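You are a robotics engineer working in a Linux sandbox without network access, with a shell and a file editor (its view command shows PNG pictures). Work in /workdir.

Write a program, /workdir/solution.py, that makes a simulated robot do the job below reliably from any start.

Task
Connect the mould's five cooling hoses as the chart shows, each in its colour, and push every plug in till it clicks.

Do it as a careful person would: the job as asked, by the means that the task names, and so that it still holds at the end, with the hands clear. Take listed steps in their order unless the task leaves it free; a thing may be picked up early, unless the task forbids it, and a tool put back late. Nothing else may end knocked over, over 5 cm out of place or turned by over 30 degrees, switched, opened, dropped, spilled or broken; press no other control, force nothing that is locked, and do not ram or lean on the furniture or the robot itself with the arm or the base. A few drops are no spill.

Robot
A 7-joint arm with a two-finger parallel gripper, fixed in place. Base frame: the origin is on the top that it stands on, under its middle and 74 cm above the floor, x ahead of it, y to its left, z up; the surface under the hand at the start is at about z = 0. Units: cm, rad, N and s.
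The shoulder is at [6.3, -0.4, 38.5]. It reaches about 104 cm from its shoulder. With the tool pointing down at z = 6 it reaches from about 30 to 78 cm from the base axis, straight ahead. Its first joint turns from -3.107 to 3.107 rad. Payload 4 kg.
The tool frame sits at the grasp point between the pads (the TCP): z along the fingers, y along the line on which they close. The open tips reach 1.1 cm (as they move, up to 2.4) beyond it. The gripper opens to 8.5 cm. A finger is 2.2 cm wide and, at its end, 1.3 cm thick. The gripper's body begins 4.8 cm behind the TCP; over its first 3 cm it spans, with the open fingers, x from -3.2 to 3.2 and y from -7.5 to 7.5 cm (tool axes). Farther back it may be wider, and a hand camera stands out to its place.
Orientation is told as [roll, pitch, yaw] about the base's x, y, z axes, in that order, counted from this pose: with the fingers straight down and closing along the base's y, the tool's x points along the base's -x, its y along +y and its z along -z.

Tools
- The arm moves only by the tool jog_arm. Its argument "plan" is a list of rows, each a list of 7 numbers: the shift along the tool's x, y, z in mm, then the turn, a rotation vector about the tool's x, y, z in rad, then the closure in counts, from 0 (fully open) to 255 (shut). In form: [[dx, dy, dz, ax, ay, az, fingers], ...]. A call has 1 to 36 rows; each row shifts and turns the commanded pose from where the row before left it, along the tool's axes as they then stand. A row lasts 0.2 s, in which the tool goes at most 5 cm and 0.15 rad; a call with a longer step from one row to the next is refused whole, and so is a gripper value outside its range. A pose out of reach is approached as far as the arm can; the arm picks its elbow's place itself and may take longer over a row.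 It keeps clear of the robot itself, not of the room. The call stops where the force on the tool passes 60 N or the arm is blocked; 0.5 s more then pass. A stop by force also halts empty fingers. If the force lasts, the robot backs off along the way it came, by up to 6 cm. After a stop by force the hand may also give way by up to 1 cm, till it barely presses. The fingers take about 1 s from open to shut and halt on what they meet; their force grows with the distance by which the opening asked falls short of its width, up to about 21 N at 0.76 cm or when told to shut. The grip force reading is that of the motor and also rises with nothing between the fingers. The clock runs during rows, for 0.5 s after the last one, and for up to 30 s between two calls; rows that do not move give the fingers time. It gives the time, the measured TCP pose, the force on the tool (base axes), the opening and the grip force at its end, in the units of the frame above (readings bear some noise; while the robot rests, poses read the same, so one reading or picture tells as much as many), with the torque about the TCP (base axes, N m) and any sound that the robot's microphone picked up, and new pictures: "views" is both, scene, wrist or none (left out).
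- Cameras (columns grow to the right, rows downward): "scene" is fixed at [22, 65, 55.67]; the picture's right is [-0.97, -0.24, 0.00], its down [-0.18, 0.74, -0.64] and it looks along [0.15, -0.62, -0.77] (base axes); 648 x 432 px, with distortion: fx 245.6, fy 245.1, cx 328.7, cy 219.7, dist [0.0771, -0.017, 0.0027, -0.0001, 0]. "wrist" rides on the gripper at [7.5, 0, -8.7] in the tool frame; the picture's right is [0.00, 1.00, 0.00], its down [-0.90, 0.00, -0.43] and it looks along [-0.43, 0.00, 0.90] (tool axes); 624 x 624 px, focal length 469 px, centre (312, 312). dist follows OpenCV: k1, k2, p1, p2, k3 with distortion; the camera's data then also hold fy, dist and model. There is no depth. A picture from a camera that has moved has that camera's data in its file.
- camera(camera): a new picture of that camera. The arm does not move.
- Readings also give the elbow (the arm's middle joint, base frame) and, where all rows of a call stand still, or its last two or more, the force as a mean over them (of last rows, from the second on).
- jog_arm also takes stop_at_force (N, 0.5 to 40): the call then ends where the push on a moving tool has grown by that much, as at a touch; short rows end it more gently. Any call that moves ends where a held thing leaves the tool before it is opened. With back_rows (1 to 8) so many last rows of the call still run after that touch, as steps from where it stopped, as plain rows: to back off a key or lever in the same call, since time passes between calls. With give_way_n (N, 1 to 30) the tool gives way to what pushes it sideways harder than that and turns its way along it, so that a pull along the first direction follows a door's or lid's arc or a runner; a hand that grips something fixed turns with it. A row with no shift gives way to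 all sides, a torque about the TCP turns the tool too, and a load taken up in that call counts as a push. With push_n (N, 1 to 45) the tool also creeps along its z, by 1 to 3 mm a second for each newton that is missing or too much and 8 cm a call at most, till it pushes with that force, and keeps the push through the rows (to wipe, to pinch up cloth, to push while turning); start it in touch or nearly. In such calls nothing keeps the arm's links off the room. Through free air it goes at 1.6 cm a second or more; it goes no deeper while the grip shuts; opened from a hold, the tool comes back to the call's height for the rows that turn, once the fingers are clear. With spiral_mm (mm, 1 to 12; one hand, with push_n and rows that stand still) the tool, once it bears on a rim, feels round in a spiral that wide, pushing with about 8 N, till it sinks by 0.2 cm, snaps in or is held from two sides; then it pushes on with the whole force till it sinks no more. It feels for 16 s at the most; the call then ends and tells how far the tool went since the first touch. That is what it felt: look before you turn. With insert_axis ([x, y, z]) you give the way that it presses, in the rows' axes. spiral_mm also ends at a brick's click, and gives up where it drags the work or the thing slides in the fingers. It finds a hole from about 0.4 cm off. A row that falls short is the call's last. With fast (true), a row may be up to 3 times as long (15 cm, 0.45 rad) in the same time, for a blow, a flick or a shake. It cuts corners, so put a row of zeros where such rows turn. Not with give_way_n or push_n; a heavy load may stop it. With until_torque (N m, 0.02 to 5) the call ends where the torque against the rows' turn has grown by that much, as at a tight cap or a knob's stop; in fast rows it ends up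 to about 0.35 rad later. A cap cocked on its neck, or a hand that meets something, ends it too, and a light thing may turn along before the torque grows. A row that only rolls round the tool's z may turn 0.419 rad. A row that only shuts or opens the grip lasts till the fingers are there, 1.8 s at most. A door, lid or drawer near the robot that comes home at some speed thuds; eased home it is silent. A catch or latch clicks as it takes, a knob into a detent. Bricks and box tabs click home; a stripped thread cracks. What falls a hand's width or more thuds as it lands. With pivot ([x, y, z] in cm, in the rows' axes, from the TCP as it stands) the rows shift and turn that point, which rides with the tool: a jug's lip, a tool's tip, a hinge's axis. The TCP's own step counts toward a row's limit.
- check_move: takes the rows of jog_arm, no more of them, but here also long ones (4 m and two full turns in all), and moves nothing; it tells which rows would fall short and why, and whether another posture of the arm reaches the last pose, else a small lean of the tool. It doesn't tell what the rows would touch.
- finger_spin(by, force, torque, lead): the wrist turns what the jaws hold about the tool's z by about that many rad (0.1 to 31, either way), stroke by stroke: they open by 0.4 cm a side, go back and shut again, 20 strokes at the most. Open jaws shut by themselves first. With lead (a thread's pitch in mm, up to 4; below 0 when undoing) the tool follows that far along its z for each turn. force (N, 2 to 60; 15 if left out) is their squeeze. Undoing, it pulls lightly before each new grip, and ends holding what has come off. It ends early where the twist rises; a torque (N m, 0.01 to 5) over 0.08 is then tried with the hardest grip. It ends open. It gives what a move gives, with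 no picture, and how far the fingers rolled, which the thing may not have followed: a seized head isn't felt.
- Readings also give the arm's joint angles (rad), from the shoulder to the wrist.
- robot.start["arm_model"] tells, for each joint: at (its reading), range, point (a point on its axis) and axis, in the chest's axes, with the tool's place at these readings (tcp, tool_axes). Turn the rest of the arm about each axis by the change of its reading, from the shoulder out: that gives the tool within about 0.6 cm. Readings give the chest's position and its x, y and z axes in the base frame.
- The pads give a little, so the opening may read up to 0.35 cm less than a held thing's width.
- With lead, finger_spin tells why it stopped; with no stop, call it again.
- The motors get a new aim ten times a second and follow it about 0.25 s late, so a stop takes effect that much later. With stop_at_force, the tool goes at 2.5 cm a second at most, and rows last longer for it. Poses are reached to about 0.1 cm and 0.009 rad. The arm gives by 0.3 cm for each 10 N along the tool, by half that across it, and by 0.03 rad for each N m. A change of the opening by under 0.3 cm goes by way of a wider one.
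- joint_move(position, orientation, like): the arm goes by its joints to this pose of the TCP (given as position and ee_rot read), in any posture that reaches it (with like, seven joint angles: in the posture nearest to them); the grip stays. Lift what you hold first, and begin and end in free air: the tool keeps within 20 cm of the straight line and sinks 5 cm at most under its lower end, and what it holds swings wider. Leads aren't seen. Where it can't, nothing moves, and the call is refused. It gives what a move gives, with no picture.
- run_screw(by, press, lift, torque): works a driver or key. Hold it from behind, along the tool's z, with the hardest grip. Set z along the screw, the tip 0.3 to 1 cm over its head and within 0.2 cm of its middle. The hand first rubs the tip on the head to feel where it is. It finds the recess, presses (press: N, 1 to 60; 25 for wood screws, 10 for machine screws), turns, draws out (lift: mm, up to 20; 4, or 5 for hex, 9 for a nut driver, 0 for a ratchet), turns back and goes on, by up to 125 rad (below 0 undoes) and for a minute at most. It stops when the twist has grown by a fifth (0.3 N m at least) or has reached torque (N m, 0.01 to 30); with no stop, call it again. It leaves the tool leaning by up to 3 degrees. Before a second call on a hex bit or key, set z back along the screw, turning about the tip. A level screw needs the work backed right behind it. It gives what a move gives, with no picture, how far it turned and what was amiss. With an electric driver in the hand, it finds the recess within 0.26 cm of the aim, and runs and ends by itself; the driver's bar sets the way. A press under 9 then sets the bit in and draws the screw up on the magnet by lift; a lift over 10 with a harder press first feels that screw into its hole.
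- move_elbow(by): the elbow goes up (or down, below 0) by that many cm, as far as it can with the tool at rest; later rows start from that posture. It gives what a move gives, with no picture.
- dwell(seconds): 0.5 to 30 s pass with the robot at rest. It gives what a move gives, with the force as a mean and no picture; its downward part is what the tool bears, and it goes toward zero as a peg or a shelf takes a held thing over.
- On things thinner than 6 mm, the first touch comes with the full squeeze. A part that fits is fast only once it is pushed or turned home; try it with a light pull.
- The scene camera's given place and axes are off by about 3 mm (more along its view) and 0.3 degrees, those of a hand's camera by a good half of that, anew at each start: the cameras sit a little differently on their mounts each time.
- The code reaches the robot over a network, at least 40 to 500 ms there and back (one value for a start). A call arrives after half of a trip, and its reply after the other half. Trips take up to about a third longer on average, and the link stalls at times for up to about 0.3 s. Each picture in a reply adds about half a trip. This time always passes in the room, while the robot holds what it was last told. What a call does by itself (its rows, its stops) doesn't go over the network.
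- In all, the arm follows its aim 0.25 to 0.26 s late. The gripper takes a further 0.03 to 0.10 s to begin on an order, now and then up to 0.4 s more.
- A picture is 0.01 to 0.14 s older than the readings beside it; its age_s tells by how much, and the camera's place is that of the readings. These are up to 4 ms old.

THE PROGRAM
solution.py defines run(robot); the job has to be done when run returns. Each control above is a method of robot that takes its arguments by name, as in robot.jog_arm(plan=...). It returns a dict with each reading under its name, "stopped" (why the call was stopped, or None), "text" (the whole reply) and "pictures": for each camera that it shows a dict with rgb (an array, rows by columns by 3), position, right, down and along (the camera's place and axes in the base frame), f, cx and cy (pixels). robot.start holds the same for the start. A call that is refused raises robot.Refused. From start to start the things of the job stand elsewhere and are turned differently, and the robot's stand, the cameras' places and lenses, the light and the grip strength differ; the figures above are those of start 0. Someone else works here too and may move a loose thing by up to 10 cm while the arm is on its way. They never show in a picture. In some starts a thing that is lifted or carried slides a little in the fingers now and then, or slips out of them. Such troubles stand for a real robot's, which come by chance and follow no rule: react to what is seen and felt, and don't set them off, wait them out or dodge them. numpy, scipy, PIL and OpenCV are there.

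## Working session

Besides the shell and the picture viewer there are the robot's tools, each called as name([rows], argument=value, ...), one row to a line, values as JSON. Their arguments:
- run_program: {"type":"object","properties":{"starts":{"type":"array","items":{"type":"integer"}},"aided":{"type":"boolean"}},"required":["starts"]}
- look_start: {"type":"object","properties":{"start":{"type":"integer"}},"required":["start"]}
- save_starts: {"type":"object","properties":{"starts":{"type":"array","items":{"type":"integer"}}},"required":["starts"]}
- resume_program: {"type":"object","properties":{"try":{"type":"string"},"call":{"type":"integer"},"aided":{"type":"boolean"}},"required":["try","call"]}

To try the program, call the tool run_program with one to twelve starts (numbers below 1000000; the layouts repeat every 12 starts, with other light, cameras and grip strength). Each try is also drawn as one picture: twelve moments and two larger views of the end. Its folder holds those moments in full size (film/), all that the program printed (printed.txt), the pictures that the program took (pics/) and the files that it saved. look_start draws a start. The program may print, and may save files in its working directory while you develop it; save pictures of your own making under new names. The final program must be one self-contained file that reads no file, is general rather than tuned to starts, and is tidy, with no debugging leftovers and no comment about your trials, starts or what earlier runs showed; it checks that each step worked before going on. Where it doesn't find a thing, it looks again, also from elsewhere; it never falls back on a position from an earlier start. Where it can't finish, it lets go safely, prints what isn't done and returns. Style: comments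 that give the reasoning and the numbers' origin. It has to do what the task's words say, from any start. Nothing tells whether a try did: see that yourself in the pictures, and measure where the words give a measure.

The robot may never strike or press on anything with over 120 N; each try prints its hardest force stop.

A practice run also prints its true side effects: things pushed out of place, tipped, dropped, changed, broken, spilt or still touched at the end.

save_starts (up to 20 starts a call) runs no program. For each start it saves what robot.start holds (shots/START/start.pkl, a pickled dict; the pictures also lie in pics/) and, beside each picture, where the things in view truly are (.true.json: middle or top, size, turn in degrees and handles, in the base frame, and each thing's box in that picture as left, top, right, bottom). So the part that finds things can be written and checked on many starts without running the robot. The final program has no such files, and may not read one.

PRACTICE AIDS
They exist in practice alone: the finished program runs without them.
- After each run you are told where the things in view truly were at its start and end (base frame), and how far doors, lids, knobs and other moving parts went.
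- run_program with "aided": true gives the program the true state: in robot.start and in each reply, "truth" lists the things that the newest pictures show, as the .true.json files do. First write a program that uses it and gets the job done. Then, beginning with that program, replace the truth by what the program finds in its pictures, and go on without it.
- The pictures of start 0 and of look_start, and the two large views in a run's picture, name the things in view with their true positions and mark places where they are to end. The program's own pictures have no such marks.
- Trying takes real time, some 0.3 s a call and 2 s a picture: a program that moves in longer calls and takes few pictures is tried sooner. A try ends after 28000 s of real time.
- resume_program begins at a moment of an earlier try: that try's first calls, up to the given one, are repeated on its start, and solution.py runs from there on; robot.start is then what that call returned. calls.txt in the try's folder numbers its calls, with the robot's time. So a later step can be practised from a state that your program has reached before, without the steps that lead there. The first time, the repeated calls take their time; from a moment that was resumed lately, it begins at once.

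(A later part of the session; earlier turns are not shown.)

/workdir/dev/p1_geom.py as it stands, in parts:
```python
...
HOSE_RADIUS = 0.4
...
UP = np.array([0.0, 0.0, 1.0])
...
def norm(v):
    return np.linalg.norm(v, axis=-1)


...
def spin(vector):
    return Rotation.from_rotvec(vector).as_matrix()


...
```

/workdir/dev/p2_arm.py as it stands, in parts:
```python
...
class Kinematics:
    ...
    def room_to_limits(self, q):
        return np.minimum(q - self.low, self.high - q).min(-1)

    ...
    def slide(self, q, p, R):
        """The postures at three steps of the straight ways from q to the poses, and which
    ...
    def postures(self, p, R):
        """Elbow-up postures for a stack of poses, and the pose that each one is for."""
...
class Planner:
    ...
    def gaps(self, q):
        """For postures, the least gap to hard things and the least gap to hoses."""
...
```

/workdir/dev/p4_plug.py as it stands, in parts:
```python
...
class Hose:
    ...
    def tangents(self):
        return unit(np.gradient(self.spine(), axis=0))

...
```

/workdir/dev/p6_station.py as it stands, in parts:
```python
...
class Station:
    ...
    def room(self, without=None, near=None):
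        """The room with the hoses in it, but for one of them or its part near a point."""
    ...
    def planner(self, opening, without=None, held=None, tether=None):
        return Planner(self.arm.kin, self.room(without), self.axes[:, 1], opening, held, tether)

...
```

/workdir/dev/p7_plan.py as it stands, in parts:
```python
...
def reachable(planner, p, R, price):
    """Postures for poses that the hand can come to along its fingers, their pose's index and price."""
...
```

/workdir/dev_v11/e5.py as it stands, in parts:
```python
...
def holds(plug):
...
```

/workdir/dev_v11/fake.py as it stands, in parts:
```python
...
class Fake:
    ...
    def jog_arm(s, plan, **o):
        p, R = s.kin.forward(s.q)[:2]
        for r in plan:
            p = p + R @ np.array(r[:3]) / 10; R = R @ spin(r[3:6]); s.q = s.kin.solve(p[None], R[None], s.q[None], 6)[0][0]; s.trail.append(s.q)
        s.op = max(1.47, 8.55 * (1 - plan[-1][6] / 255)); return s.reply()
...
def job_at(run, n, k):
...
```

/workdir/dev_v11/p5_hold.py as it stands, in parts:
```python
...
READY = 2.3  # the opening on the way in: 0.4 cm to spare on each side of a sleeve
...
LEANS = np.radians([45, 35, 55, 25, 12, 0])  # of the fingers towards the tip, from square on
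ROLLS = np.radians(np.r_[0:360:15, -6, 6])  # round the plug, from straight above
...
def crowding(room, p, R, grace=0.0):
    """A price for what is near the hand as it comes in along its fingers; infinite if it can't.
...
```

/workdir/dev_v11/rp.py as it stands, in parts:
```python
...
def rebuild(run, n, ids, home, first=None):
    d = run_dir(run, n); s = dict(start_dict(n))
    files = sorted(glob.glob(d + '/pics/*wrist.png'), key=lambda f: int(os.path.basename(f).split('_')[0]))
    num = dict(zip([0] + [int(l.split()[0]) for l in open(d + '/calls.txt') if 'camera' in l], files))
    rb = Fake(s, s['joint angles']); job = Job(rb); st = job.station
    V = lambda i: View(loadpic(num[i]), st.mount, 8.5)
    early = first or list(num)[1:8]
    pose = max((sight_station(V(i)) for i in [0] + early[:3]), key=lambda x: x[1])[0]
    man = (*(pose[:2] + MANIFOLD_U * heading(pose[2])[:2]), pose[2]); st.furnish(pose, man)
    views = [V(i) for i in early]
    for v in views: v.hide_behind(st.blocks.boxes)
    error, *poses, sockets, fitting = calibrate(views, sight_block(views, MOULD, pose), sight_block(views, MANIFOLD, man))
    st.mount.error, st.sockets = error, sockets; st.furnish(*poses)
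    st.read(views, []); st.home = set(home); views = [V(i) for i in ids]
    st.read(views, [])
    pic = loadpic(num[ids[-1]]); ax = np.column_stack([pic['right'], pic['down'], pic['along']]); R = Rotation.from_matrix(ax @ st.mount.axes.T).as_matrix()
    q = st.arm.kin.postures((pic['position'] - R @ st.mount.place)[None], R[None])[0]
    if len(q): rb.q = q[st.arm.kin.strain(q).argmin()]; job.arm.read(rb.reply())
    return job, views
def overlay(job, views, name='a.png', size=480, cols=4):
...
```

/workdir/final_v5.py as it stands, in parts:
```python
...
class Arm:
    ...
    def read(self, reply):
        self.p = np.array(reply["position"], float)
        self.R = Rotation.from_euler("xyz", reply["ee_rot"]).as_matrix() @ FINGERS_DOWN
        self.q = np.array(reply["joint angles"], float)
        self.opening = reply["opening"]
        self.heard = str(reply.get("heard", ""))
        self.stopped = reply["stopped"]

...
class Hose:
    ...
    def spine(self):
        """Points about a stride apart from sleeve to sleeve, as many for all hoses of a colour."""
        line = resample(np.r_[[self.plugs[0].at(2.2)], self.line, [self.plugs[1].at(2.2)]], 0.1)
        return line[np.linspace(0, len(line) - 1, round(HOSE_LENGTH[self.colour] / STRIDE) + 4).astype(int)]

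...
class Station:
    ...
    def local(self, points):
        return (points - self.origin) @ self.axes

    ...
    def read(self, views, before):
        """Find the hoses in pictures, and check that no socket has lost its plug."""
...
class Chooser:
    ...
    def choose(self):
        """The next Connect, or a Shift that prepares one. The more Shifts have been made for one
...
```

View /workdir/v/a.png

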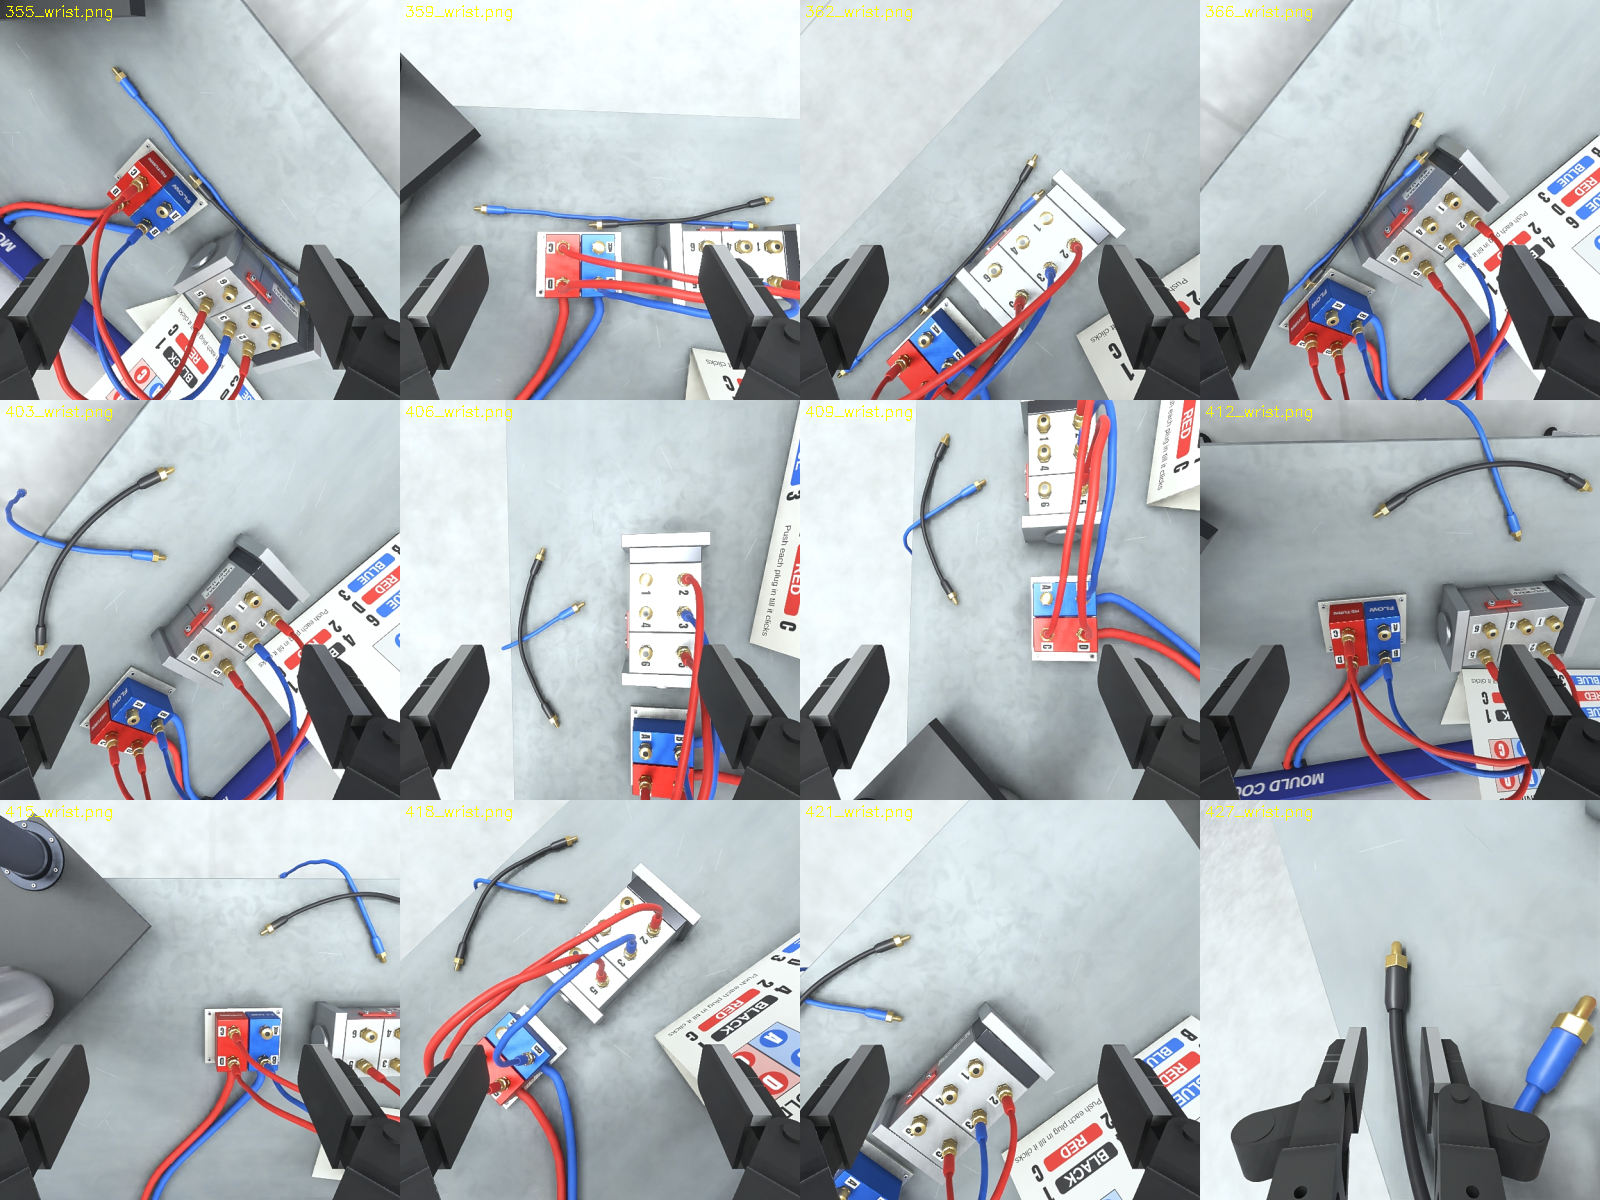

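```bash
cd /workdir; sh dev/mk.sh >/dev/null; cat dev/mk.sh; cat dev/off.py | head -40; cp final_v5.py /tmp/keep.py; cat > /tmp/r.py <<'EOF'
import sys; sys.argv=['x']
exec(open('/workdir/dev/rp.py').read())
job, views = rebuild(52,183,[308,312,315,319],'B3D5C2')
st=job.station
overlay(job, views, size=624, cols=2)
print('edge',st.edge)
for h in st.hoses:
    if not h.seated: print(h.colour, h.price, np.round(st.local(h.spine()),1).tolist(), [(o.colour, st.local(p)) for o,p in h.under])
move=job.chooser.choose(); print(type(move).__name__, move.hose.colour, st.local(move.hold.p), move.hold.R.T@st.axes)
pickle.dump(0,open('/tmp/x','wb'))
EOF
OMP_NUM_THREADS=1 python3 /tmp/r.py
```

```text
cd /workdir/dev; cat p1_geom.py dbg.py p[2-9]*.py > ../solution.py; python3 -m py_compile ../solution.py
import glob, os, json, types
__name__ = 'offline'
for f in ['p1_geom.py', 'dbg.py'] + sorted(glob.glob('/workdir/dev/p[2-9]*.py')):
    exec(compile(open(os.path.join('/workdir/dev', f)).read(), f, 'exec'))
def loadpic(f):
    f = f.replace('.png', '').replace('.json', '')
    d = json.load(open(f + '.json')); d = {k: (np.array(v) if isinstance(v, list) else v) for k, v in d.items()}
    d['rgb'] = cv2.imread(f + '.png')[..., ::-1].copy(); return d
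def start_of(n):
    s = pickle.load(open(f'/workdir/shots/{n}/start.pkl', 'rb')); a = Arm(types.SimpleNamespace(start=s))
    return a, Mount(a, s['pictures']['wrist'])
def survey_dir(n): return glob.glob(f'/workdir/runs/00[89]_start{n}')[0]
def survey_pics(n): return [loadpic(f) for f in sorted(glob.glob(survey_dir(n) + '/pics/*wrist.png'))[1:]]
def save(name, ims, cols):
    ims = list(ims)
    while len(ims) % cols: ims.append(np.zeros_like(ims[0]))
    cv2.imwrite('/workdir/v/' + name, np.vstack([np.hstack(ims[i:i + cols]) for i in range(0, len(ims), cols)])[..., ::-1])
STA = pickle.load(open('/workdir/dev/station.pkl', 'rb'))
def blocks_of(n):
    mo = STA[n][1]; Rm = spin(UP * mo[2]); o = np.r_[mo[:2], 0]; r = Room(); r.boxes = r.boxes[:1]
    r.add(o + Rm @ [0.7, 0, 4.15], (11.7, 5.8, 4.15), mo[2]); r.add(o + Rm @ [-25, 0, 2.9], (5.6, 5, 2.9), mo[2]); return r.boxes
def true_plugs(T):
    out = []
    for t in T:
        if t['name'].endswith(' hose'):
            for e in np.unique(np.array(t['corners']), axis=0):
                c = [np.array(x['centre']) for x in T if x['name'] == 'hose plug']
                c = sorted(c, key=lambda x: abs(norm(x - e) - 2.5))
                if c and abs(norm(c[0] - e) - 2.5) < 0.2: out.append(Plug(t['name'].split()[0], c[0] - 2.7 * unit(c[0] - e), c[0] - e))
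    return out
def draw(v, hoses, size=480):
    im = (np.clip(v.rgb, 0, 1) * 255).astype(np.uint8).copy()
    for i, h in enumerate(hoses):
        col = [(0, 255, 0), (255, 255, 0), (255, 0, 255), (0, 255, 255), (255, 255, 255)][i % 5]
        cv2.polylines(im, [np.int32(v.project(h.line) * 8)], False, col, 1, cv2.LINE_AA, 3)
        for p in h.plugs: cv2.arrowedLine(im, *[tuple(map(int, x)) for x in v.project(p.at(np.array([0, 5.4])))], col, 1, cv2.LINE_AA, tipLength=.3)
    return cv2.resize(im, (size, size), interpolation=cv2.INTER_AREA)
def check(hoses, TT, tol=.5):
    T = []
    for tt in TT:
calibrate 44 44 rms 0.35 err [0.26 0.04 0.13] [1.45 0.79 3.76] dz -0.01
survey 1 7 views t 0 cpu 10
    red 0.12 [25 14  1] 0.91 [-30  12   1] 0.91 top 1
    red 0.20 [-31  22   1] 0.84 [24 20  1] 0.64 top 1
    blue 0.23 [-41   9   1] 0.89 [6 7 1] 0.86 top 1 under black@-9
    blue 0.16 [10 26  1] 0.89 [-37  26   1] 0.76 top 1
    black 0.22 [10 11  1] 0.80 [-21   7   1] 0.76 top 1
survey 2 4 views t 0 cpu 14
    red 0.50 D 5 top 33
    red 0.32 C 2 top 27
    blue 0.31 3 B top 26
    blue 0.23 [-41   9   1] 0.91 [6 7 1] 0.85 top 1 under black@-9
    black 0.22 [-21   7   1] 0.75 [10 11  1] 0.84 top 1
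edge 25.92619121182663
blue 0.22925191219442978 [[-40.3, 9.5, 0.7], [-38.9, 9.4, 0.7], [-37.4, 9.3, 0.6], [-36.0, 9.2, 0.5], [-34.5, 9.1, 0.4], [-33.0, 9.0, 0.5], [-31.5, 8.8, 0.6], [-30.0, 8.6, 0.7], [-28.5, 8.4, 0.6], [-27.1, 8.3, 0.5], [-25.6, 8.3, 0.3], [-24.2, 8.2, 0.4], [-22.7, 8.1, 0.6], [-21.2, 8.0, 0.7], [-19.7, 8.0, 0.7], [-18.2, 7.9, 0.8], [-16.7, 7.9, 0.8], [-15.2, 7.7, 0.7], [-13.8, 7.6, 0.6], [-12.3, 7.6, 0.5], [-10.8, 7.6, 0.5], [-9.4, 7.7, 0.4], [-7.9, 7.6, 0.4], [-6.4, 7.4, 0.3], [-4.9, 7.3, 0.4], [-3.4, 7.3, 0.6], [-1.9, 7.2, 0.7], [-0.4, 7.2, 0.7], [1.1, 7.1, 0.8], [2.6, 7.0, 0.8], [4.0, 6.9, 0.8], [5.5, 6.8, 0.8]] [('black', array([-9.37,  7.56,  0.44]))]
black 0.2150434380727953 [[-20.2, 6.9, 0.9], [-18.7, 6.9, 0.9], [-17.2, 7.0, 1.0], [-15.7, 7.1, 1.1], [-14.2, 7.2, 1.1], [-12.7, 7.3, 1.1], [-11.2, 7.3, 0.9], [-9.7, 7.3, 0.8], [-8.2, 7.5, 0.8], [-6.7, 7.6, 0.8], [-5.2, 7.7, 0.8], [-3.8, 8.0, 0.9], [-2.3, 8.3, 0.9], [-0.9, 8.7, 0.8], [0.6, 9.1, 0.7], [2.0, 9.5, 0.6], [3.5, 9.8, 0.5], [5.0, 10.1, 0.4], [6.4, 10.6, 0.5], [7.8, 10.9, 0.7], [9.3, 11.3, 0.7]] []
  prove blue 0 A least 10.7 risk 3.2 total 10.8
  shift blue price 0.5 3.5 up 1.5 = 3.0 turn 4 rise 32 [-38.1    9.32   2.72] -> [-32.05  17.     3.01] haul 1 [32.4  0.  40.4] tilt 0.70
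  shift black price 0.3 18.8 up 0.0 = 6.0 turn 4 rise 5 [-13.32   7.83   3.26] -> [-12.35  17.57   3.4 ] haul 5 [15.5 -0.  23.5] tilt 0.00
Shift blue [-38.1    9.32   2.72] [[-0.89  0.06  0.46]
 [ 0.06  1.   -0.  ]
 [-0.46  0.03 -0.89]]
```

```bash
cd /workdir; cp final_v5.py solution.py; for d in runs/047_start135 runs/049_start147 runs/051_start171; do echo == $d; grep -n "^survey\|^SHIFT\|^CONNECT\|  shift\|TROUBLE\|black 0\|blue 0.* \[" $d/log.txt | awk '/CONNECT red . [2C]/{c++} c>=2' | head -24 | cut -c1-170; done
```

```text
== runs/047_start135
156:CONNECT red 1 C price 2.1 risk 0.7 lean 35
170:survey 10 4 views t 842 cpu 129
174:    blue 0.27 [6 7 1] 0.78 [-41   9   1] 0.87 top 1 under black@-6
175:    black 0.23 [10 11  1] 0.85 [-21   7   1] 0.71 top 1
177:  shift blue price 0.4 3.1 up 1.5 = 2.8 turn 2 rise 29 [-36.41   9.2    2.73] -> [-30.45  17.     3.01] haul 29 [30.9 -0.  38.9] extra 0.3 tilt 0.70
178:  shift black price 0.5 4.6 up 0.0 = 1.9 turn 14 rise 5 [ 8.36 11.43  2.56] -> [10.38 17.46  2.81] haul 0 [-23.  -0.  31.] extra 0.0 tilt 0.00
179:SHIFT black
185:survey 11 4 views t 958 cpu 145
189:    blue 0.18 [6 7 1] 0.84 [-41   9   1] 0.87 top 1
190:    black 0.27 [12 17  1] 0.78 [-18  23   1] 0.77 top 1
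191:  prove black 0 1 least 2.5 risk 0.2 total 2.6
192:CONNECT black 0 1 price 2.6 risk 0.2 lean 45
206:survey 12 4 views t 1082 cpu 160
210:    blue 0.17 [6 7 1] 0.84 [-41   9   1] 0.88 top 1
211:    black 0.29 1 [16 17  3] 0.58 top 18
213:CONNECT black 1 4 price 0.3 risk 0.0 lean 45
228:survey 13 4 views t 1166 cpu 170
232:    blue 0.17 [6 7 1] 0.80 [-41   9   1] 0.88 top 1
233:    black 0.46 1 4 top 26
235:CONNECT blue 1 A price 7.0 risk 2.2 lean 35
249:survey 14 4 views t 1255 cpu 180
253:    blue 0.20 A [9 8 1] 0.81 top 20
254:    black 0.43 1 4 top 26
255:  shift blue price 0.3 2.5 up 0.0 = 1.0 turn 15 rise 5 [5.91 9.12 3.65] -> [ 3.42 15.98  3.65]
== runs/049_start147
127:CONNECT red 1 C price 3.3 risk 1.8 lean 12
141:survey 8 4 views t 712 cpu 106
145:    blue 0.23 [6 7 1] 0.88 [-41   9   1] 0.92 top 1 under black@-7 under black@-12
146:    black 0.21 [10 11  1] 0.85 [-21   7   1] 0.77 top 1
148:  shift blue price 0.4 4.8 up 3.2 = 4.5 turn 2 rise 35 [-36.46   9.28   2.72] -> [-30.45  17.     3.01] haul 29 [30.9  0.  38.9] extra 0.3 tilt 0.70
149:  shift black price 0.5 4.6 up 0.0 = 1.9 turn 14 rise 5 [ 8.37 11.48  2.56] -> [10.38 17.46  2.81] haul 0 [-23.   0.  31.] extra 0.0 tilt 0.00
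150:SHIFT black
156:survey 9 4 views t 832 cpu 129
160:    blue 0.13 [-41   9   1] 0.91 [6 7 1] 0.88 top 1
161:    black 0.20 [12 17  1] 0.83 [-18  23   1] 0.82 top 1
162:  prove black 0 1 least 2.4 risk 0.1 total 2.5
163:CONNECT black 0 1 price 2.5 risk 0.1 lean 45
177:survey 10 4 views t 957 cpu 145
181:    blue 0.14 [-41   9   1] 0.92 [6 7 1] 0.90 top 1
182:    black 0.30 1 [17 14  3] 0.58 top 18
184:CONNECT black 1 4 price 0.4 risk 0.0 lean 45
198:survey 11 4 views t 1037 cpu 155
202:    blue 0.15 [-41   9   1] 0.92 [6 7 1] 0.89 top 1
203:    black 0.47 1 4 top 26
205:CONNECT blue 0 A price 6.8 risk 2.0 lean 35
219:survey 12 4 views t 1126 cpu 166
223:    blue 0.17 A [11  8  1] 0.84 top 19
224:    black 0.43 1 4 top 25
225:  shift blue price 0.3 2.0 up 0.0 = 0.9 turn 15 rise 5 [7.31 8.54 3.89] -> [ 4.89 15.84  3.89]
== runs/051_start171
198:CONNECT red 1 C price 2.4 risk 1.0 lean 25
212:survey 13 4 views t 985 cpu 80
216:    blue 0.23 [6 7 1] 0.87 [-41   9   1] 0.91 top 1 under black@-9
217:    black 0.20 [10 11  1] 0.85 [-21   7   1] 0.76 top 1
225:survey 14 4 views t 1036 cpu 84
229:    blue 0.22 [6 7 1] 0.89 [-41   9   1] 0.91 top 1 under black@-7 under black@-12
230:    black 0.21 [10 11  1] 0.83 [-21   7   1] 0.73 top 1
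238:survey 15 4 views t 1093 cpu 88
242:    blue 0.25 [6 7 1] 0.86 [-41   9   1] 0.92 top 1 under black@-8
243:    black 0.20 [10 11  1] 0.84 [-21   7   1] 0.73 top 1
245:  shift blue price 0.4 3.0 up 1.5 = 2.7 turn 1 rise 31 [-36.56   9.35   2.73] -> [-30.45  17.     3.01] haul 29 [30.9  0.  38.9] tilt 0.70
246:  shift black price 0.5 21.1 up 0.0 = 6.8 turn 5 rise 5 [-15.02   7.74   3.27] -> [-13.85  17.6    3.4 ] haul 16 [17.  0. 25.] tilt 0.00
247:SHIFT blue
253:survey 16 4 views t 1213 cpu 96
257:    blue 0.14 [-35  17   1] 0.91 [12 14  1] 0.90 top 1
258:    black 0.22 [-23   7   1] 0.70 [ 8 11  1] 0.84 top 1
260:CONNECT blue 0 A price 2.3 risk 0.4 lean 45
274:survey 17 4 views t 1297 cpu 102
278:    blue 0.17 A [10 14  1] 0.87 top 18
279:    black 0.30 [ 8 11  1] 0.54 [-23   7   1] 0.71 top 1
281:CONNECT blue 1 6 price 1.2 risk 0.3 lean 35
295:survey 18 4 views t 1377 cpu 107
300:    black 0.22 [ 8 11  1] 0.81 [-23   7   1] 0.70 top 1
308:survey 19 4 views t 1434 cpu 111
```

```bash
cd /workdir; grep -n "def lying_on" -A42 dev/p4_plug.py; grep -n "^class Hose" -A75 dev/p4_plug.py
```

```text
371:def lying_on(views, hose, other):
372-    """The points at which another hose lies on this one."""
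373-    line, points = resample(hose.spine(), 0.3), resample(other.spine(), 0.3)
374-    apart, index = cKDTree(points[:, :2]).query(line[:, :2])
375-    near = np.flatnonzero(apart < HOSE_RADIUS)
376-    for some in np.split(near, np.flatnonzero(np.diff(near) > 8) + 1) if len(near) else ():
377-        mine, its = line[some], points[index[some]]
378-        # A crossing shows the upper hose's colour. Of twins only the traced heights tell, which
379-        # are good to about 0.3 cm, so a crossing that may be either way counts.
380-        shown = share(views, other.colour, its) - share(views, hose.colour, mine)
381-        if np.mean(its[:, 2] - mine[:, 2] + 3 * shown * (other.colour != hose.colour)) > -0.2:
382-            yield mine.mean(0)
383-
384-
385-def find_hoses(views, room, sockets, home, before):
386-    """All hoses that the pictures show; home names the sockets that have their plugs."""
387-    def gain(choice):
388-        """The worth of a set of hoses: no two may share a plug, or much of their way."""
389-        total = sum(0.6 + 0.3 * hose.seated - hose.price for hose in choice)
390-        for one, other in itertools.combinations(choice, 2):
391-            if any(norm(a.at(2.7) - b.at(2.7)) < 1.1 for a in one.plugs for b in other.plugs):
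392-                return -1.0
393-            total -= 0.4 * np.mean(cKDTree(resample(one.line, 0.3)).query(other.line)[0] < 0.5)
394-        return total
395-
396-    def names(plugs):
397-        return {plug.socket for plug in plugs if plug.socket}
398-
399-    plugs, hoses = loose_plugs(views, np.array(list(sockets.values()))), []
400-    for colour in COLOURS:
401-        lines = [[seated(colour, name, sockets) for name in line[1:] if name in home]
402-                 for line in CHART if line[0] == colour]
403-        ends = [line[0] for line in lines if len(line) == 1]
404-        wanted = sum(2 - len(line) for line in lines)
405-        ends += [plug for plug in plugs if plug.colour == colour][:wanted + bool(wanted)]
406-        options = [seen_again(views, hose) for hose in before if hose.colour == colour
407-                   and (hose.plain or hose.seated == 2) and names(hose.plugs) in map(names, lines)]
408-        for line in lines:
409-            if len(line) == 2:
410-                options += [guessed(line), *hose_options(views, room, line[0], line[1:], True),
411-                            *hose_options(views, room, line[1], line[:1], True)]
412-        for plug in ends:
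413-            partners = [end for end in ends if end is not plug and not (end.socket and plug.socket)]
256:class Hose:
257-    """A hose as the pictures show it: its centre line, a Plug at either end (a seated one
258-    first), a price that tells how poorly they show it, and the share of it that they bear out.
259-    under lists the loose hoses that lie on it, each with the point where it does."""
260-
261-    def __init__(self, line, plugs, price, shown=1.0):
262-        self.line, self.plugs, self.price, self.shown, self.under = line, plugs, price, shown, []
263-        self.colour, self.seated = plugs[0].colour, sum(plug.socket is not None for plug in plugs)
264-        self.plain = price < SURE and min(plug.score for plug in plugs) > 0.45
265-        span = TAIL[self.colour][0] if self.seated else HOSE_LENGTH[self.colour]  # if it lay straight
266-        self.curled = norm((line[-1] - line[0])[:2]) < 0.6 * span
267-
268-    def moved(self, p, R):
269-        return Hose(self.line @ R.T + p, [plug.moved(p, R) for plug in self.plugs], self.price)
270-
271-    def spine(self):
272-        """Points about a stride apart from sleeve to sleeve, as many for all hoses of a colour."""
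273-        line = resample(np.r_[[self.plugs[0].at(2.2)], self.line, [self.plugs[1].at(2.2)]], 0.1)
274-        return line[np.linspace(0, len(line) - 1, round(HOSE_LENGTH[self.colour] / STRIDE) + 4).astype(int)]
275-
276-    def tangents(self):
277-        return unit(np.gradient(self.spine(), axis=0))
278-
279-    def crossings(self):
280-        """How far along its spine other hoses lie on it."""
281-        return [STRIDE * norm(self.spine() - point).argmin() for _, point in self.under]
282-
283-    def body(self):
284-        """Balls (x, y, z, radius) that fill the hose and its plugs."""
285-        s = np.array([0.6, 1.3, 2.0, 2.7, 3.5, 4.3, 5.0])
286-        line = resample(self.line, 0.5)
287-        return np.concatenate([np.c_[line, np.full(len(line), HOSE_RADIUS)]] + [
288-            np.c_[plug.at(s), np.where(s < HEX_END, 0.8, NIPPLE_RADIUS)] for plug in self.plugs])
289-
290-
291-def seated(colour, name, sockets):
292-    """The plug that is home in a socket: its hex rests on the mouth."""
293-    return Plug(colour, sockets[name] + HEX_END * UP, -UP, 0.85, name)
294-
295-
296-def curve(plugs, bulge):
297-    """A hose that leaves both plugs in line with them, as a Bezier curve; bulge sets its length."""
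298-    t = np.linspace(0, 1, 25)[:, None]
299-    a, b, c, d = plugs[0].back, plugs[0].at(-bulge), plugs[1].at(-bulge), plugs[1].back
300-    return (1 - t) ** 3 * a + 3 * t * (1 - t) * ((1 - t) * b + t * c) + t ** 3 * d
301-
302-
303-def guessed(plugs):
304-    """The hose between two plugs as it would run by itself."""
305-    length = HOSE_LENGTH[plugs[0].colour]
306-    lines = [curve(plugs, bulge) for bulge in np.linspace(0.1, 0.8, 22) * length]
307-    return Hose(min(lines, key=lambda line: abs(norm(np.diff(line, axis=0)).sum() - length)), plugs, 0.5)
308-
309-
310-def drooping(plug, way):
311-    """The hose from a seated plug as it would come to rest towards a level direction."""
312-    span, dip = TAIL[plug.colour]
313-    back = plug.back * [1, 1, 0] + span * way + (0.8 + 5 * math.sin(dip)) * UP
314-    return guessed([plug, Plug(plug.colour, back, way * math.cos(dip) - UP * math.sin(dip))])
315-
316-
317-def loose_plugs(views, sockets):
318-    """The plugs that are in no socket, the plainest first. Guesses at the same spot are fitted once."""
319-    tried, plugs = [], []
320-    for guess in plug_guesses(views, sockets):
321-        again = any(p.colour == guess.colour and p.apart(guess) < 1.5 for p in tried)
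322-        taken = any(p.score > 0.7 and norm(p.at(3.8) - guess.at(3.8)) < 1.2 for p in tried)
323-        if len(tried) < 22 and not (again or taken):
324-            tried.append(fit_plug(views, guess, ROUGH))
325-    for plug in sorted(tried, key=lambda p: -p.score):
326-        if plug.score > 0.4 and all(norm(plug.at(3.8) - other.at(3.8)) > 1.1 for other in plugs):
327-            plugs.append(plug)
328-    return plugs
329-
330-
331-def far_plug(views, colour, ways, prices):
```

```bash
cd /workdir; cat /tmp/n.py; nproc; cat > /tmp/q.py <<'EOF'
exec(open('/workdir/dev/fake.py').read())
import sys
DEBUG['t']=0
for spec in sys.argv[1:]:
    job=job_at(*map(int,spec.split(','))); st=job.station; ch=job.chooser
    hose=[h for h in st.hoses if h.colour=='black'][0]; spine=hose.spine(); room=st.room(hose)
    for askew in (0,0.15,-0.15,0.25,-0.25,0.35,-0.35,0.5,-0.5):
        out=[]
        for i in range(len(spine)):
            if st.local(spine[i])[0]<0: continue
            axes=np.array([1,-1])[:,None]*(spin(askew*UP)@hose.tangents()[i])
            p,R,which,lean,depth=holds(room,spine[[i,i]],axes,LEANS[[0,3,5]],ROLLS[:24],1.5)
            pr=crowding(room,p,R); lower=np.clip(spine[i,2]-HOSE_RADIUS,0,1)*-R[:,2,2]/np.cos(lean)
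            pr=pr+30*np.maximum(0,0.25+lower-depth)
            ok=np.isfinite(pr)
            q,owner,t=reachable(st.planner(READY),p[ok],R[ok],pr[ok])
            out.append('%d:%s/%s'%(st.local(spine[i])[0],'%.1f'%pr.min(),'%.1f'%t.min() if len(t) else '-'))
        print(spec,askew,*out)
EOF
OMP_NUM_THREADS=1 python3 /tmp/q.py 51,171,15 49,147,8
```

```text
exec(open('/workdir/dev/fake.py').read())
import sys
V = '-v' in sys.argv
nm = lambda st, h: ('k' if h.colour == 'black' else h.colour[0]) + '%.0f' % st.local(h.spine())[:, 1].mean() + '*' * h.seated
if not V: log = lambda *a: None
for a in [a for a in sys.argv[1:] if a != '-v']:
    run, n, k = map(int, a.split(',')); job = job_at(run, n, k); st = job.station; t = time.process_time()
    print('L%d' % (n % 12), k, ''.join(sorted(st.home)), ' '.join('%s/%s@%.0f' % (nm(st, o), nm(st, h), st.local(p)[0]) for h in st.hoses for o, p in h.under), end=' => ')
    try: m = job.chooser.choose()
    except Stuck as e: print('STUCK', e); continue
    if isinstance(m, Connect): print('CONNECT', nm(st, m.hose), m.end, m.name, 'price %.1f risk %.1f' % (m.price, m.risk), end=' ')
    else: print('SHIFT', nm(st, m.hose), 'price %.1f rise %.0f' % (m.price, m.rise), st.local(m.hold.p).round(), st.local(m.drop.p).round(), end=' ')
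    print('%.0fs' % (time.process_time() - t), flush=True)
2
51,171,15 0 9:0.5/- 7:inf/- 6:inf/- 4:inf/- 3:inf/- 2:inf/- 0:inf/-
51,171,15 0.15 9:0.1/- 7:0.8/- 6:inf/- 4:inf/- 3:inf/- 2:inf/- 0:inf/-
51,171,15 -0.15 9:1.5/- 7:inf/- 6:inf/- 4:inf/- 3:inf/- 2:inf/- 0:inf/-
51,171,15 0.25 9:0.1/- 7:0.1/- 6:1.1/- 4:inf/- 3:inf/- 2:inf/- 0:inf/-
51,171,15 -0.25 9:inf/- 7:inf/- 6:inf/- 4:inf/- 3:inf/- 2:inf/- 0:inf/-
51,171,15 0.35 9:0.1/- 7:0.1/- 6:0.1/- 4:1.2/- 3:inf/- 2:inf/- 0:inf/-
51,171,15 -0.35 9:inf/- 7:inf/- 6:inf/- 4:inf/- 3:inf/- 2:inf/- 0:inf/-
51,171,15 0.5 9:0.1/- 7:0.1/- 6:0.1/- 4:0.4/- 3:2.2/- 2:2.2/- 0:inf/-
51,171,15 -0.5 9:1.7/1.7 7:inf/- 6:inf/- 4:inf/- 3:inf/- 2:inf/- 0:inf/-
49,147,8 0 9:0.6/- 7:inf/- 6:inf/- 4:inf/- 3:inf/- 2:inf/- 0:inf/-
49,147,8 0.15 9:0.1/- 7:0.8/- 6:inf/- 4:inf/- 3:inf/- 2:inf/- 0:inf/-
49,147,8 -0.15 9:1.6/- 7:inf/- 6:inf/- 4:inf/- 3:inf/- 2:inf/- 0:inf/-
49,147,8 0.25 9:0.1/- 7:0.1/- 6:1.2/- 4:inf/- 3:inf/- 2:inf/- 0:inf/-
49,147,8 -0.25 9:inf/- 7:inf/- 6:inf/- 4:inf/- 3:inf/- 2:inf/- 0:inf/-
49,147,8 0.35 9:0.1/- 7:0.1/- 6:0.1/- 4:1.4/- 3:3.4/- 2:inf/- 0:inf/-
49,147,8 -0.35 9:inf/- 7:inf/- 6:inf/- 4:inf/- 3:inf/- 2:inf/- 0:inf/-
49,147,8 0.5 9:0.1/- 7:0.1/- 6:0.1/- 4:0.4/- 3:1.8/- 2:1.3/- 0:inf/-
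49,147,8 -0.5 9:1.6/1.6 7:inf/- 6:inf/- 4:inf/- 3:inf/- 2:inf/- 0:inf/-
```

```bash
cd /workdir; cat > /tmp/q.py <<'EOF'
exec(open('/workdir/dev/fake.py').read())
import sys
DEBUG['t']=0
for spec in sys.argv[1:]:
    job=job_at(*map(int,spec.split(','))); st=job.station; ch=job.chooser; kin=st.arm.kin
    hose=[h for h in st.hoses if h.colour=='black'][0]; spine=hose.spine(); room=st.room(hose); pl=st.planner(READY)
    i=st.local(spine)[:,0].argmax(); print(spine[i], norm(spine[i,:2]), math.degrees(st.yaw))
    for askew in (0,0.25,-0.25):
        axes=np.array([1,-1])[:,None]*(spin(askew*UP)@hose.tangents()[i])
        p,R,which,lean,depth=holds(room,spine[[i,i]],axes,LEANS,ROLLS,1.5)
        pr=crowding(room,p,R)
        for k in np.flatnonzero(np.isfinite(pr)):
            q,o=kin.postures(p[k:k+1],R[k:k+1]); w=p[k]-31*R[k,:,2]-kin.points[1]
            s=''
            if len(q):
                steps,good=kin.slide(q,(p[k]-7*R[k,:,2])[None].repeat(len(q),0),R[k][None].repeat(len(q),0))
                s=(good.astype(int),kin.room_to_limits(q).round(2),pl.gaps(steps[:,-1])[0].round(1))
            print(askew,'sign',which[k],'lean %.0f depth %.2f pr %.1f'%(math.degrees(lean[k]),depth[k],pr[k]),R[k,:,2]@st.axes,'wrist %.1f'%norm(w),len(q),s)
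EOF
OMP_NUM_THREADS=1 python3 /tmp/q.py 51,171,15
```

```text
[54.44 50.71  0.75] 74.39782961633051 45.02078864756415
0 sign 0 lean 45 depth 0.62 pr 0.5 [-0.67 -0.17 -0.72] wrist 92.7 0 
0 sign 0 lean 45 depth 0.37 pr 1.3 [-0.69 -0.1  -0.72] wrist 93.1 0 
0 sign 0 lean 45 depth 0.37 pr 0.0 [-0.65 -0.24 -0.72] wrist 92.3 0 
0 sign 0 lean 35 depth 0.63 pr 1.5 [-0.54 -0.13 -0.83] wrist 87.9 0 
0 sign 0 lean 35 depth 0.38 pr 1.7 [-0.56 -0.05 -0.83] wrist 88.4 0 
0 sign 0 lean 35 depth 0.37 pr 0.8 [-0.52 -0.22 -0.83] wrist 87.5 0 
0 sign 0 lean 55 depth 0.62 pr 0.1 [-0.78 -0.2  -0.59] wrist 97.2 0 
0 sign 0 lean 55 depth 0.37 pr 0.5 [-0.8  -0.14 -0.59] wrist 97.5 0 
0 sign 0 lean 55 depth 0.36 pr 0.0 [-0.77 -0.25 -0.59] wrist 96.9 0 
0 sign 0 lean 25 depth 0.38 pr 1.7 [-0.37 -0.19 -0.91] wrist 82.5 0 
0.25 sign 0 lean 45 depth 0.62 pr 0.1 [-0.61 -0.33 -0.72] wrist 91.3 0 
0.25 sign 0 lean 45 depth 0.37 pr 0.0 [-0.64 -0.26 -0.72] wrist 92.2 0 
0.25 sign 0 lean 45 depth 0.37 pr 0.0 [-0.57 -0.39 -0.72] wrist 90.4 0 
0.25 sign 0 lean 35 depth 0.63 pr 0.1 [-0.49 -0.26 -0.83] wrist 86.7 0 
0.25 sign 0 lean 35 depth 0.38 pr 0.0 [-0.53 -0.19 -0.83] wrist 87.8 0 
0.25 sign 0 lean 35 depth 0.37 pr 0.0 [-0.45 -0.34 -0.83] wrist 85.7 0 
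0.25 sign 0 lean 55 depth 0.62 pr 0.1 [-0.71 -0.38 -0.59] wrist 95.6 0 
0.25 sign 0 lean 55 depth 0.37 pr 0.0 [-0.74 -0.33 -0.59] wrist 96.3 0 
0.25 sign 0 lean 55 depth 0.36 pr 0.0 [-0.68 -0.44 -0.59] wrist 94.9 0 
0.25 sign 0 lean 25 depth 0.64 pr 0.2 [-0.35 -0.19 -0.92] wrist 82.1 0 
0.25 sign 0 lean 25 depth 0.39 pr 0.5 [-0.4  -0.11 -0.91] wrist 83.3 0 
0.25 sign 0 lean 25 depth 0.38 pr 0.0 [-0.31 -0.27 -0.91] wrist 80.9 0 
0.25 sign 0 lean 12 depth 0.40 pr 0.9 [-0.11 -0.18 -0.98] wrist 74.4 0 
-0.25 sign 0 lean 55 depth 0.36 pr 1.3 [-0.81 -0.06 -0.59] wrist 97.7 0 
-0.25 sign 1 lean 25 depth 0.35 pr 1.3 [ 0.44 -0.1  -0.89] wrist 56.1 6 (array([1, 1, 1, 1, 1, 1]), array([1.07, 0.96, 1.  , 0.66, 0.96, 0.79]), array([3.5, 3.5, 3.5, 3.5, 3.5, 3.5]))
-0.25 sign 1 lean 12 depth 0.33 pr 1.3 [ 0.23 -0.1  -0.97] wrist 62.4 6 (array([1, 1, 1, 1, 1, 1]), array([1.01, 0.91, 0.95, 0.12, 0.58, 0.23]), array([3.8, 3.8, 3.8, 3.8, 3.8, 3.8]))
-0.25 sign 1 lean 0 depth 0.33 pr 1.8 [ 0.02 -0.11 -0.99] wrist 69.2 4 (array([1, 1, 1, 1]), array([0.64, 0.63, 0.66, 0.26]), array([3.2, 3.2, 3.2, 3.2]))
```

save_starts(starts=[183])

```text
shots/183: start.pkl, pics/000_scene.true.json, pics/000_wrist.true.json
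```

```bash
cd /workdir; cat > /tmp/r.py <<'EOF'
import sys; sys.argv=['x']
exec(open('/workdir/dev/rp.py').read())
job, views = rebuild(52,183,[308,312,315,319],'B3D5C2')
st=job.station
for edge in (st.edge, 27.5):
    st.edge=edge
    move=job.chooser.choose(); print(edge, type(move).__name__, move.hose.colour, st.local(move.hold.p), move.hold.R.T@st.axes)
job, views = rebuild(52,183,[354,356,359,362,365,368,371],'B3D5C2')
st=job.station
for h in st.hoses:
    if not h.seated: print(h.colour, h.price, h.shown, np.round(st.local(h.spine()[::3]),0).tolist())
EOF
OMP_NUM_THREADS=1 python3 /tmp/r.py
```

```text
calibrate 44 44 rms 0.35 err [0.26 0.04 0.13] [1.45 0.79 3.76] dz -0.01
survey 1 7 views t 0 cpu 10
    red 0.12 [-30  12   1] 0.91 [25 14  1] 0.91 top 1
    red 0.21 [-31  22   1] 0.84 [24 20  1] 0.64 top 1
    blue 0.16 [10 26  1] 0.89 [-37  26   1] 0.76 top 1
    blue 0.22 [6 7 1] 0.86 [-41   9   1] 0.89 top 1 under black@-8
    black 0.22 [10 11  1] 0.80 [-21   7   1] 0.76 top 1
survey 2 4 views t 0 cpu 14
    red 0.50 D 5 top 33
    red 0.33 C 2 top 28
    blue 0.31 3 B top 28
    blue 0.25 [-41   9   1] 0.91 [6 7 1] 0.81 top 1 under black@-9
    black 0.22 [-21   7   1] 0.75 [10 11  1] 0.84 top 2
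  prove blue 0 A least 10.7 risk 3.2 total 10.8
  shift blue price 0.5 3.5 up 1.5 = 3.0 turn 4 rise 32 [-38.1    9.32   2.72] -> [-32.05  17.     3.01] haul 1 [32.4  0.  40.4] tilt 0.70
  shift black price 0.3 17.9 up 0.0 = 5.7 turn 25 rise 5 [-13.59   8.26   2.99] -> [-12.23  17.55   3.32] haul 5 [15.5  0.  23.5] tilt 0.00
25.869001820800268 Shift blue [-38.1    9.32   2.72] [[-0.89  0.06  0.46]
 [ 0.06  1.   -0.  ]
 [-0.46  0.03 -0.89]]
  prove blue 0 A least 10.7 risk 3.2 total 10.8
  shift blue price 0.5 3.5 up 1.5 = 3.0 turn 4 rise 32 [-38.1    9.32   2.72] -> [-32.05  17.     3.01] haul 1 [32.4  0.  40.4] tilt 0.70
  shift black price 0.3 17.9 up 0.0 = 5.7 turn 25 rise 5 [-13.59   8.26   2.99] -> [-12.23  17.55   3.32] haul 5 [15.5  0.  23.5] tilt 0.00
27.5 Shift blue [-38.1    9.32   2.72] [[-0.89  0.06  0.46]
 [ 0.06  1.   -0.  ]
 [-0.46  0.03 -0.89]]
calibrate 44 44 rms 0.35 err [0.26 0.04 0.13] [1.45 0.79 3.76] dz -0.01
survey 3 7 views t 0 cpu 34
    red 0.12 [-30  12   1] 0.91 [25 14  1] 0.91 top 1
    red 0.21 [-31  22   1] 0.84 [24 20  1] 0.64 top 1
    blue 0.16 [10 26  1] 0.89 [-37  26   1] 0.76 top 1
    blue 0.22 [6 7 1] 0.86 [-41   9   1] 0.89 top 1 under black@-8
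    black 0.22 [10 11  1] 0.80 [-21   7   1] 0.76 top 1
survey 4 7 views t 0 cpu 38
    red 0.22 5 D top 32
    red 0.19 C 2 top 28
    blue 0.27 3 B top 28
    black 0.22 [ 9 23  1] 0.77 [-20  21   1] 0.71 top 2
black 0.22176045221109356 1.0 [[9.0, 23.0, 1.0], [4.0, 25.0, 1.0], [0.0, 26.0, 1.0], [-4.0, 26.0, 2.0], [-9.0, 26.0, 2.0], [-13.0, 24.0, 1.0], [-17.0, 23.0, 1.0]]
```

```bash
cd /workdir; cat > /tmp/r.py <<'EOF'
import sys; sys.argv=['x']
src=open('/workdir/dev/rp.py').read().replace("st.read(views, [])\n    pic","st.read(views, st.hoses)\n    pic")
exec(src)
job, views = rebuild(52,183,[308,312,315,319],'B3D5C2')
st=job.station
for h in st.hoses:
    if not h.seated: print(h.colour, h.price, np.round(st.local(h.spine()),1).tolist(), [(o.colour, st.local(p)) for o,p in h.under])
move=job.chooser.choose(); print(type(move).__name__, move.hose.colour, st.local(move.hold.p), move.hold.R.T@st.axes)
EOF
OMP_NUM_THREADS=1 python3 /tmp/r.py; grep -n "def seen_again" -A16 dev/p4_plug.py
```

```text
calibrate 44 44 rms 0.35 err [0.26 0.04 0.13] [1.45 0.79 3.76] dz -0.01
survey 1 7 views t 0 cpu 10
    red 0.12 [-30  12   1] 0.91 [25 14  1] 0.91 top 1
    red 0.21 [-31  22   1] 0.84 [24 20  1] 0.64 top 1
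    blue 0.16 [10 26  1] 0.89 [-37  26   1] 0.76 top 1
    blue 0.22 [6 7 1] 0.86 [-41   9   1] 0.89 top 1 under black@-8
    black 0.22 [10 11  1] 0.80 [-21   7   1] 0.76 top 1
survey 2 4 views t 0 cpu 14
    red 0.50 D 5 top 33
    red 0.33 C 2 top 28
    blue 0.31 3 B top 28
    blue 0.25 [-41   9   1] 0.91 [6 7 1] 0.81 top 1 under black@-9
    black 0.22 [-21   7   1] 0.75 [10 11  1] 0.84 top 2
blue 0.2522763710123975 [[-40.3, 9.5, 0.7], [-38.9, 9.4, 0.7], [-37.4, 9.3, 0.6], [-36.0, 9.2, 0.5], [-34.5, 9.1, 0.4], [-33.0, 9.0, 0.5], [-31.5, 8.8, 0.6], [-30.0, 8.6, 0.6], [-28.5, 8.5, 0.7], [-27.0, 8.4, 0.7], [-25.5, 8.4, 0.6], [-24.1, 8.3, 0.4], [-22.6, 8.2, 0.3], [-21.1, 8.1, 0.4], [-19.6, 8.0, 0.4], [-18.1, 7.9, 0.5], [-16.7, 7.7, 0.6], [-15.2, 7.6, 0.7], [-13.7, 7.5, 0.8], [-12.2, 7.5, 0.7], [-10.7, 7.6, 0.5], [-9.3, 7.7, 0.4], [-7.8, 7.8, 0.4], [-6.3, 7.7, 0.5], [-4.8, 7.5, 0.7], [-3.3, 7.4, 0.8], [-1.8, 7.2, 0.7], [-0.4, 7.1, 0.5], [1.1, 7.0, 0.4], [2.6, 6.9, 0.5], [4.0, 6.9, 0.8], [5.5, 6.8, 0.8]] [('black', array([-9.47,  7.62,  0.57]))]
black 0.21569757424323613 [[-20.2, 6.9, 0.9], [-18.7, 6.9, 1.0], [-17.2, 7.0, 1.0], [-15.7, 7.1, 1.0], [-14.2, 7.2, 1.1], [-12.7, 7.4, 1.3], [-11.2, 7.5, 1.4], [-9.7, 7.6, 1.5], [-8.3, 7.5, 1.5], [-6.8, 7.6, 1.3], [-5.3, 7.8, 1.0], [-3.9, 8.2, 0.7], [-2.4, 8.4, 0.5], [-1.0, 8.7, 0.5], [0.5, 9.1, 0.5], [1.9, 9.5, 0.4], [3.4, 9.8, 0.4], [4.8, 10.1, 0.4], [6.3, 10.5, 0.6], [7.7, 10.9, 0.7], [9.3, 11.3, 0.7]] []
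  prove blue 0 A least 10.7 risk 3.2 total 10.8
  shift blue price 0.5 3.5 up 1.5 = 3.0 turn 4 rise 32 [-38.1    9.32   2.72] -> [-32.05  17.     3.01] haul 1 [32.4  0.  40.4] tilt 0.70
  shift black price 0.3 17.9 up 0.0 = 5.7 turn 25 rise 5 [-13.59   8.26   2.99] -> [-12.23  17.55   3.32] haul 5 [15.5  0.  23.5] tilt 0.00
Shift blue [-38.1    9.32   2.72] [[-0.89  0.06  0.46]
 [ 0.06  1.   -0.  ]
 [-0.46  0.03 -0.89]]
364:def seen_again(views, hose):
365-    """A hose of the last look, priced by the new pictures; a fresh trace is to be preferred."""
366-    plugs = [plug if plug.socket else fit_plug(views, plug, ROUGH[1:]) for plug in hose.plugs]
367-    price = trail_price(views, hose.colour, hose.line).mean() + doubt(plugs) + 0.12
368-    return Hose(hose.line, plugs, min(price, 0.48) if hose.seated == 2 else price)
369-
370-
371-def lying_on(views, hose, other):
372-    """The points at which another hose lies on this one."""
373-    line, points = resample(hose.spine(), 0.3), resample(other.spine(), 0.3)
374-    apart, index = cKDTree(points[:, :2]).query(line[:, :2])
375-    near = np.flatnonzero(apart < HOSE_RADIUS)
376-    for some in np.split(near, np.flatnonzero(np.diff(near) > 8) + 1) if len(near) else ():
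377-        mine, its = line[some], points[index[some]]
378-        # A crossing shows the upper hose's colour. Of twins only the traced heights tell, which
379-        # are good to about 0.3 cm, so a crossing that may be either way counts.
380-        shown = share(views, other.colour, its) - share(views, hose.colour, mine)
```

```bash
cd /workdir; cat > solution.py <<'EOF'
import numpy as np
from scipy.spatial.transform import Rotation
def run(robot):
    s = robot.start
    print(s['position'], s['ee_rot'], s['opening'])
    R = Rotation.from_euler('xyz', s['ee_rot']).as_matrix() @ np.diag([-1., 1, -1])
    robot.camera(camera='wrist')
    for k in range(3):
        r = robot.jog_arm(plan=[[*(R.T @ [0, 0, 10.0]), 0, 0, 0, 255]] * 6, views='both')
        print(r['position'], r['opening'], r['wrist_force'])
EOF
```

```text
(no output)
```

resume_program(try="052_start183", call=327)

```text
start 183: the program ran to its end; ended at 796 s after 4 calls; force stops 0; side effects: hs blue hose2 is still touched; hs black hose3 is still touched; picture: runs/054_start183/film.png
truly, at the start (base frame, cm): blue hose middle [28.1, 44.4, 0.5]; hose plug middle [44.6, 61.1, 0.8], turned -139.0 degrees; hose plug middle [11.3, 27.9, 0.8], turned -124.0 degrees; red hose middle [39.0, 48.6, 0.5]; hose plug middle [59.1, 67.5, 0.8], turned -151.0 degrees; hose plug middle [18.6, 30.2, 0.8], turned -135.0 degrees; blue hose middle [38.0, 29.4, 0.5]; hose plug middle [55.4, 45.2, 0.8], turned 58.0 degrees; hose plug middle [20.3, 13.9, 0.8], turned -87.0 degrees; black hose middle [46.3, 38.2, 1.0]; hose plug middle [54.8, 51.1, 0.8], turned 50.0 degrees; hose plug middle [36.4, 26.3, 0.9], turned -132.0 degrees; red hose middle [45.4, 43.7, 0.5]; hose plug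 middle [63.8, 64.1, 0.8], turned 123.0 degrees; hose plug middle [26.4, 23.8, 0.8], turned 61.0 degrees; hose chart middle [85.3, 26.1, 13.3], turned -145.0 degrees
truly, at the end (base frame, cm): blue hose middle [50.5, 25.4, 21.7]; hose plug middle [58.2, 34.4, 11.6], turned -61.0 degrees; hose plug middle [42.1, 18.4, 9.1], turned 17.0 degrees; red hose middle [46.2, 22.3, 24.0]; hose plug middle [38.2, 14.4, 9.1], turned 76.0 degrees; hose plug middle [54.0, 30.2, 11.6], turned 180.0 degrees; blue hose middle [38.8, 29.5, 11.5]; hose plug middle [48.0, 38.4, 2.7], turned -41.0 degrees; hose plug middle [26.5, 17.8, 1.3], turned 133.0 degrees; black hose middle [45.2, 36.4, 14.6]; hose plug middle [50.3, 42.7, 2.6], turned -57.0 degrees; hose plug middle [36.5, 26.6, 17.4], turned 148.0 degrees; red hose middle [50.8, 26.3, 22.2]; hose plug middle [61.7, 38.0, 11.6], turned -46.0 degrees; hose plug middle [35.8, 17.9, 9.6], turned 122.0 degrees
[41.31, 31.98, 2.75] [-0.002, 0.321, -2.344] 0.66
[41.28, 31.98, 8.74] 0.66 [-0.2, -0.1, -1.7]
[41.42, 32.03, 14.76] 0.66 [-1.1, -0.8, -0.4]
[41.28, 32.03, 20.79] 0.66 [-0.8, 0.2, -0.4]
```

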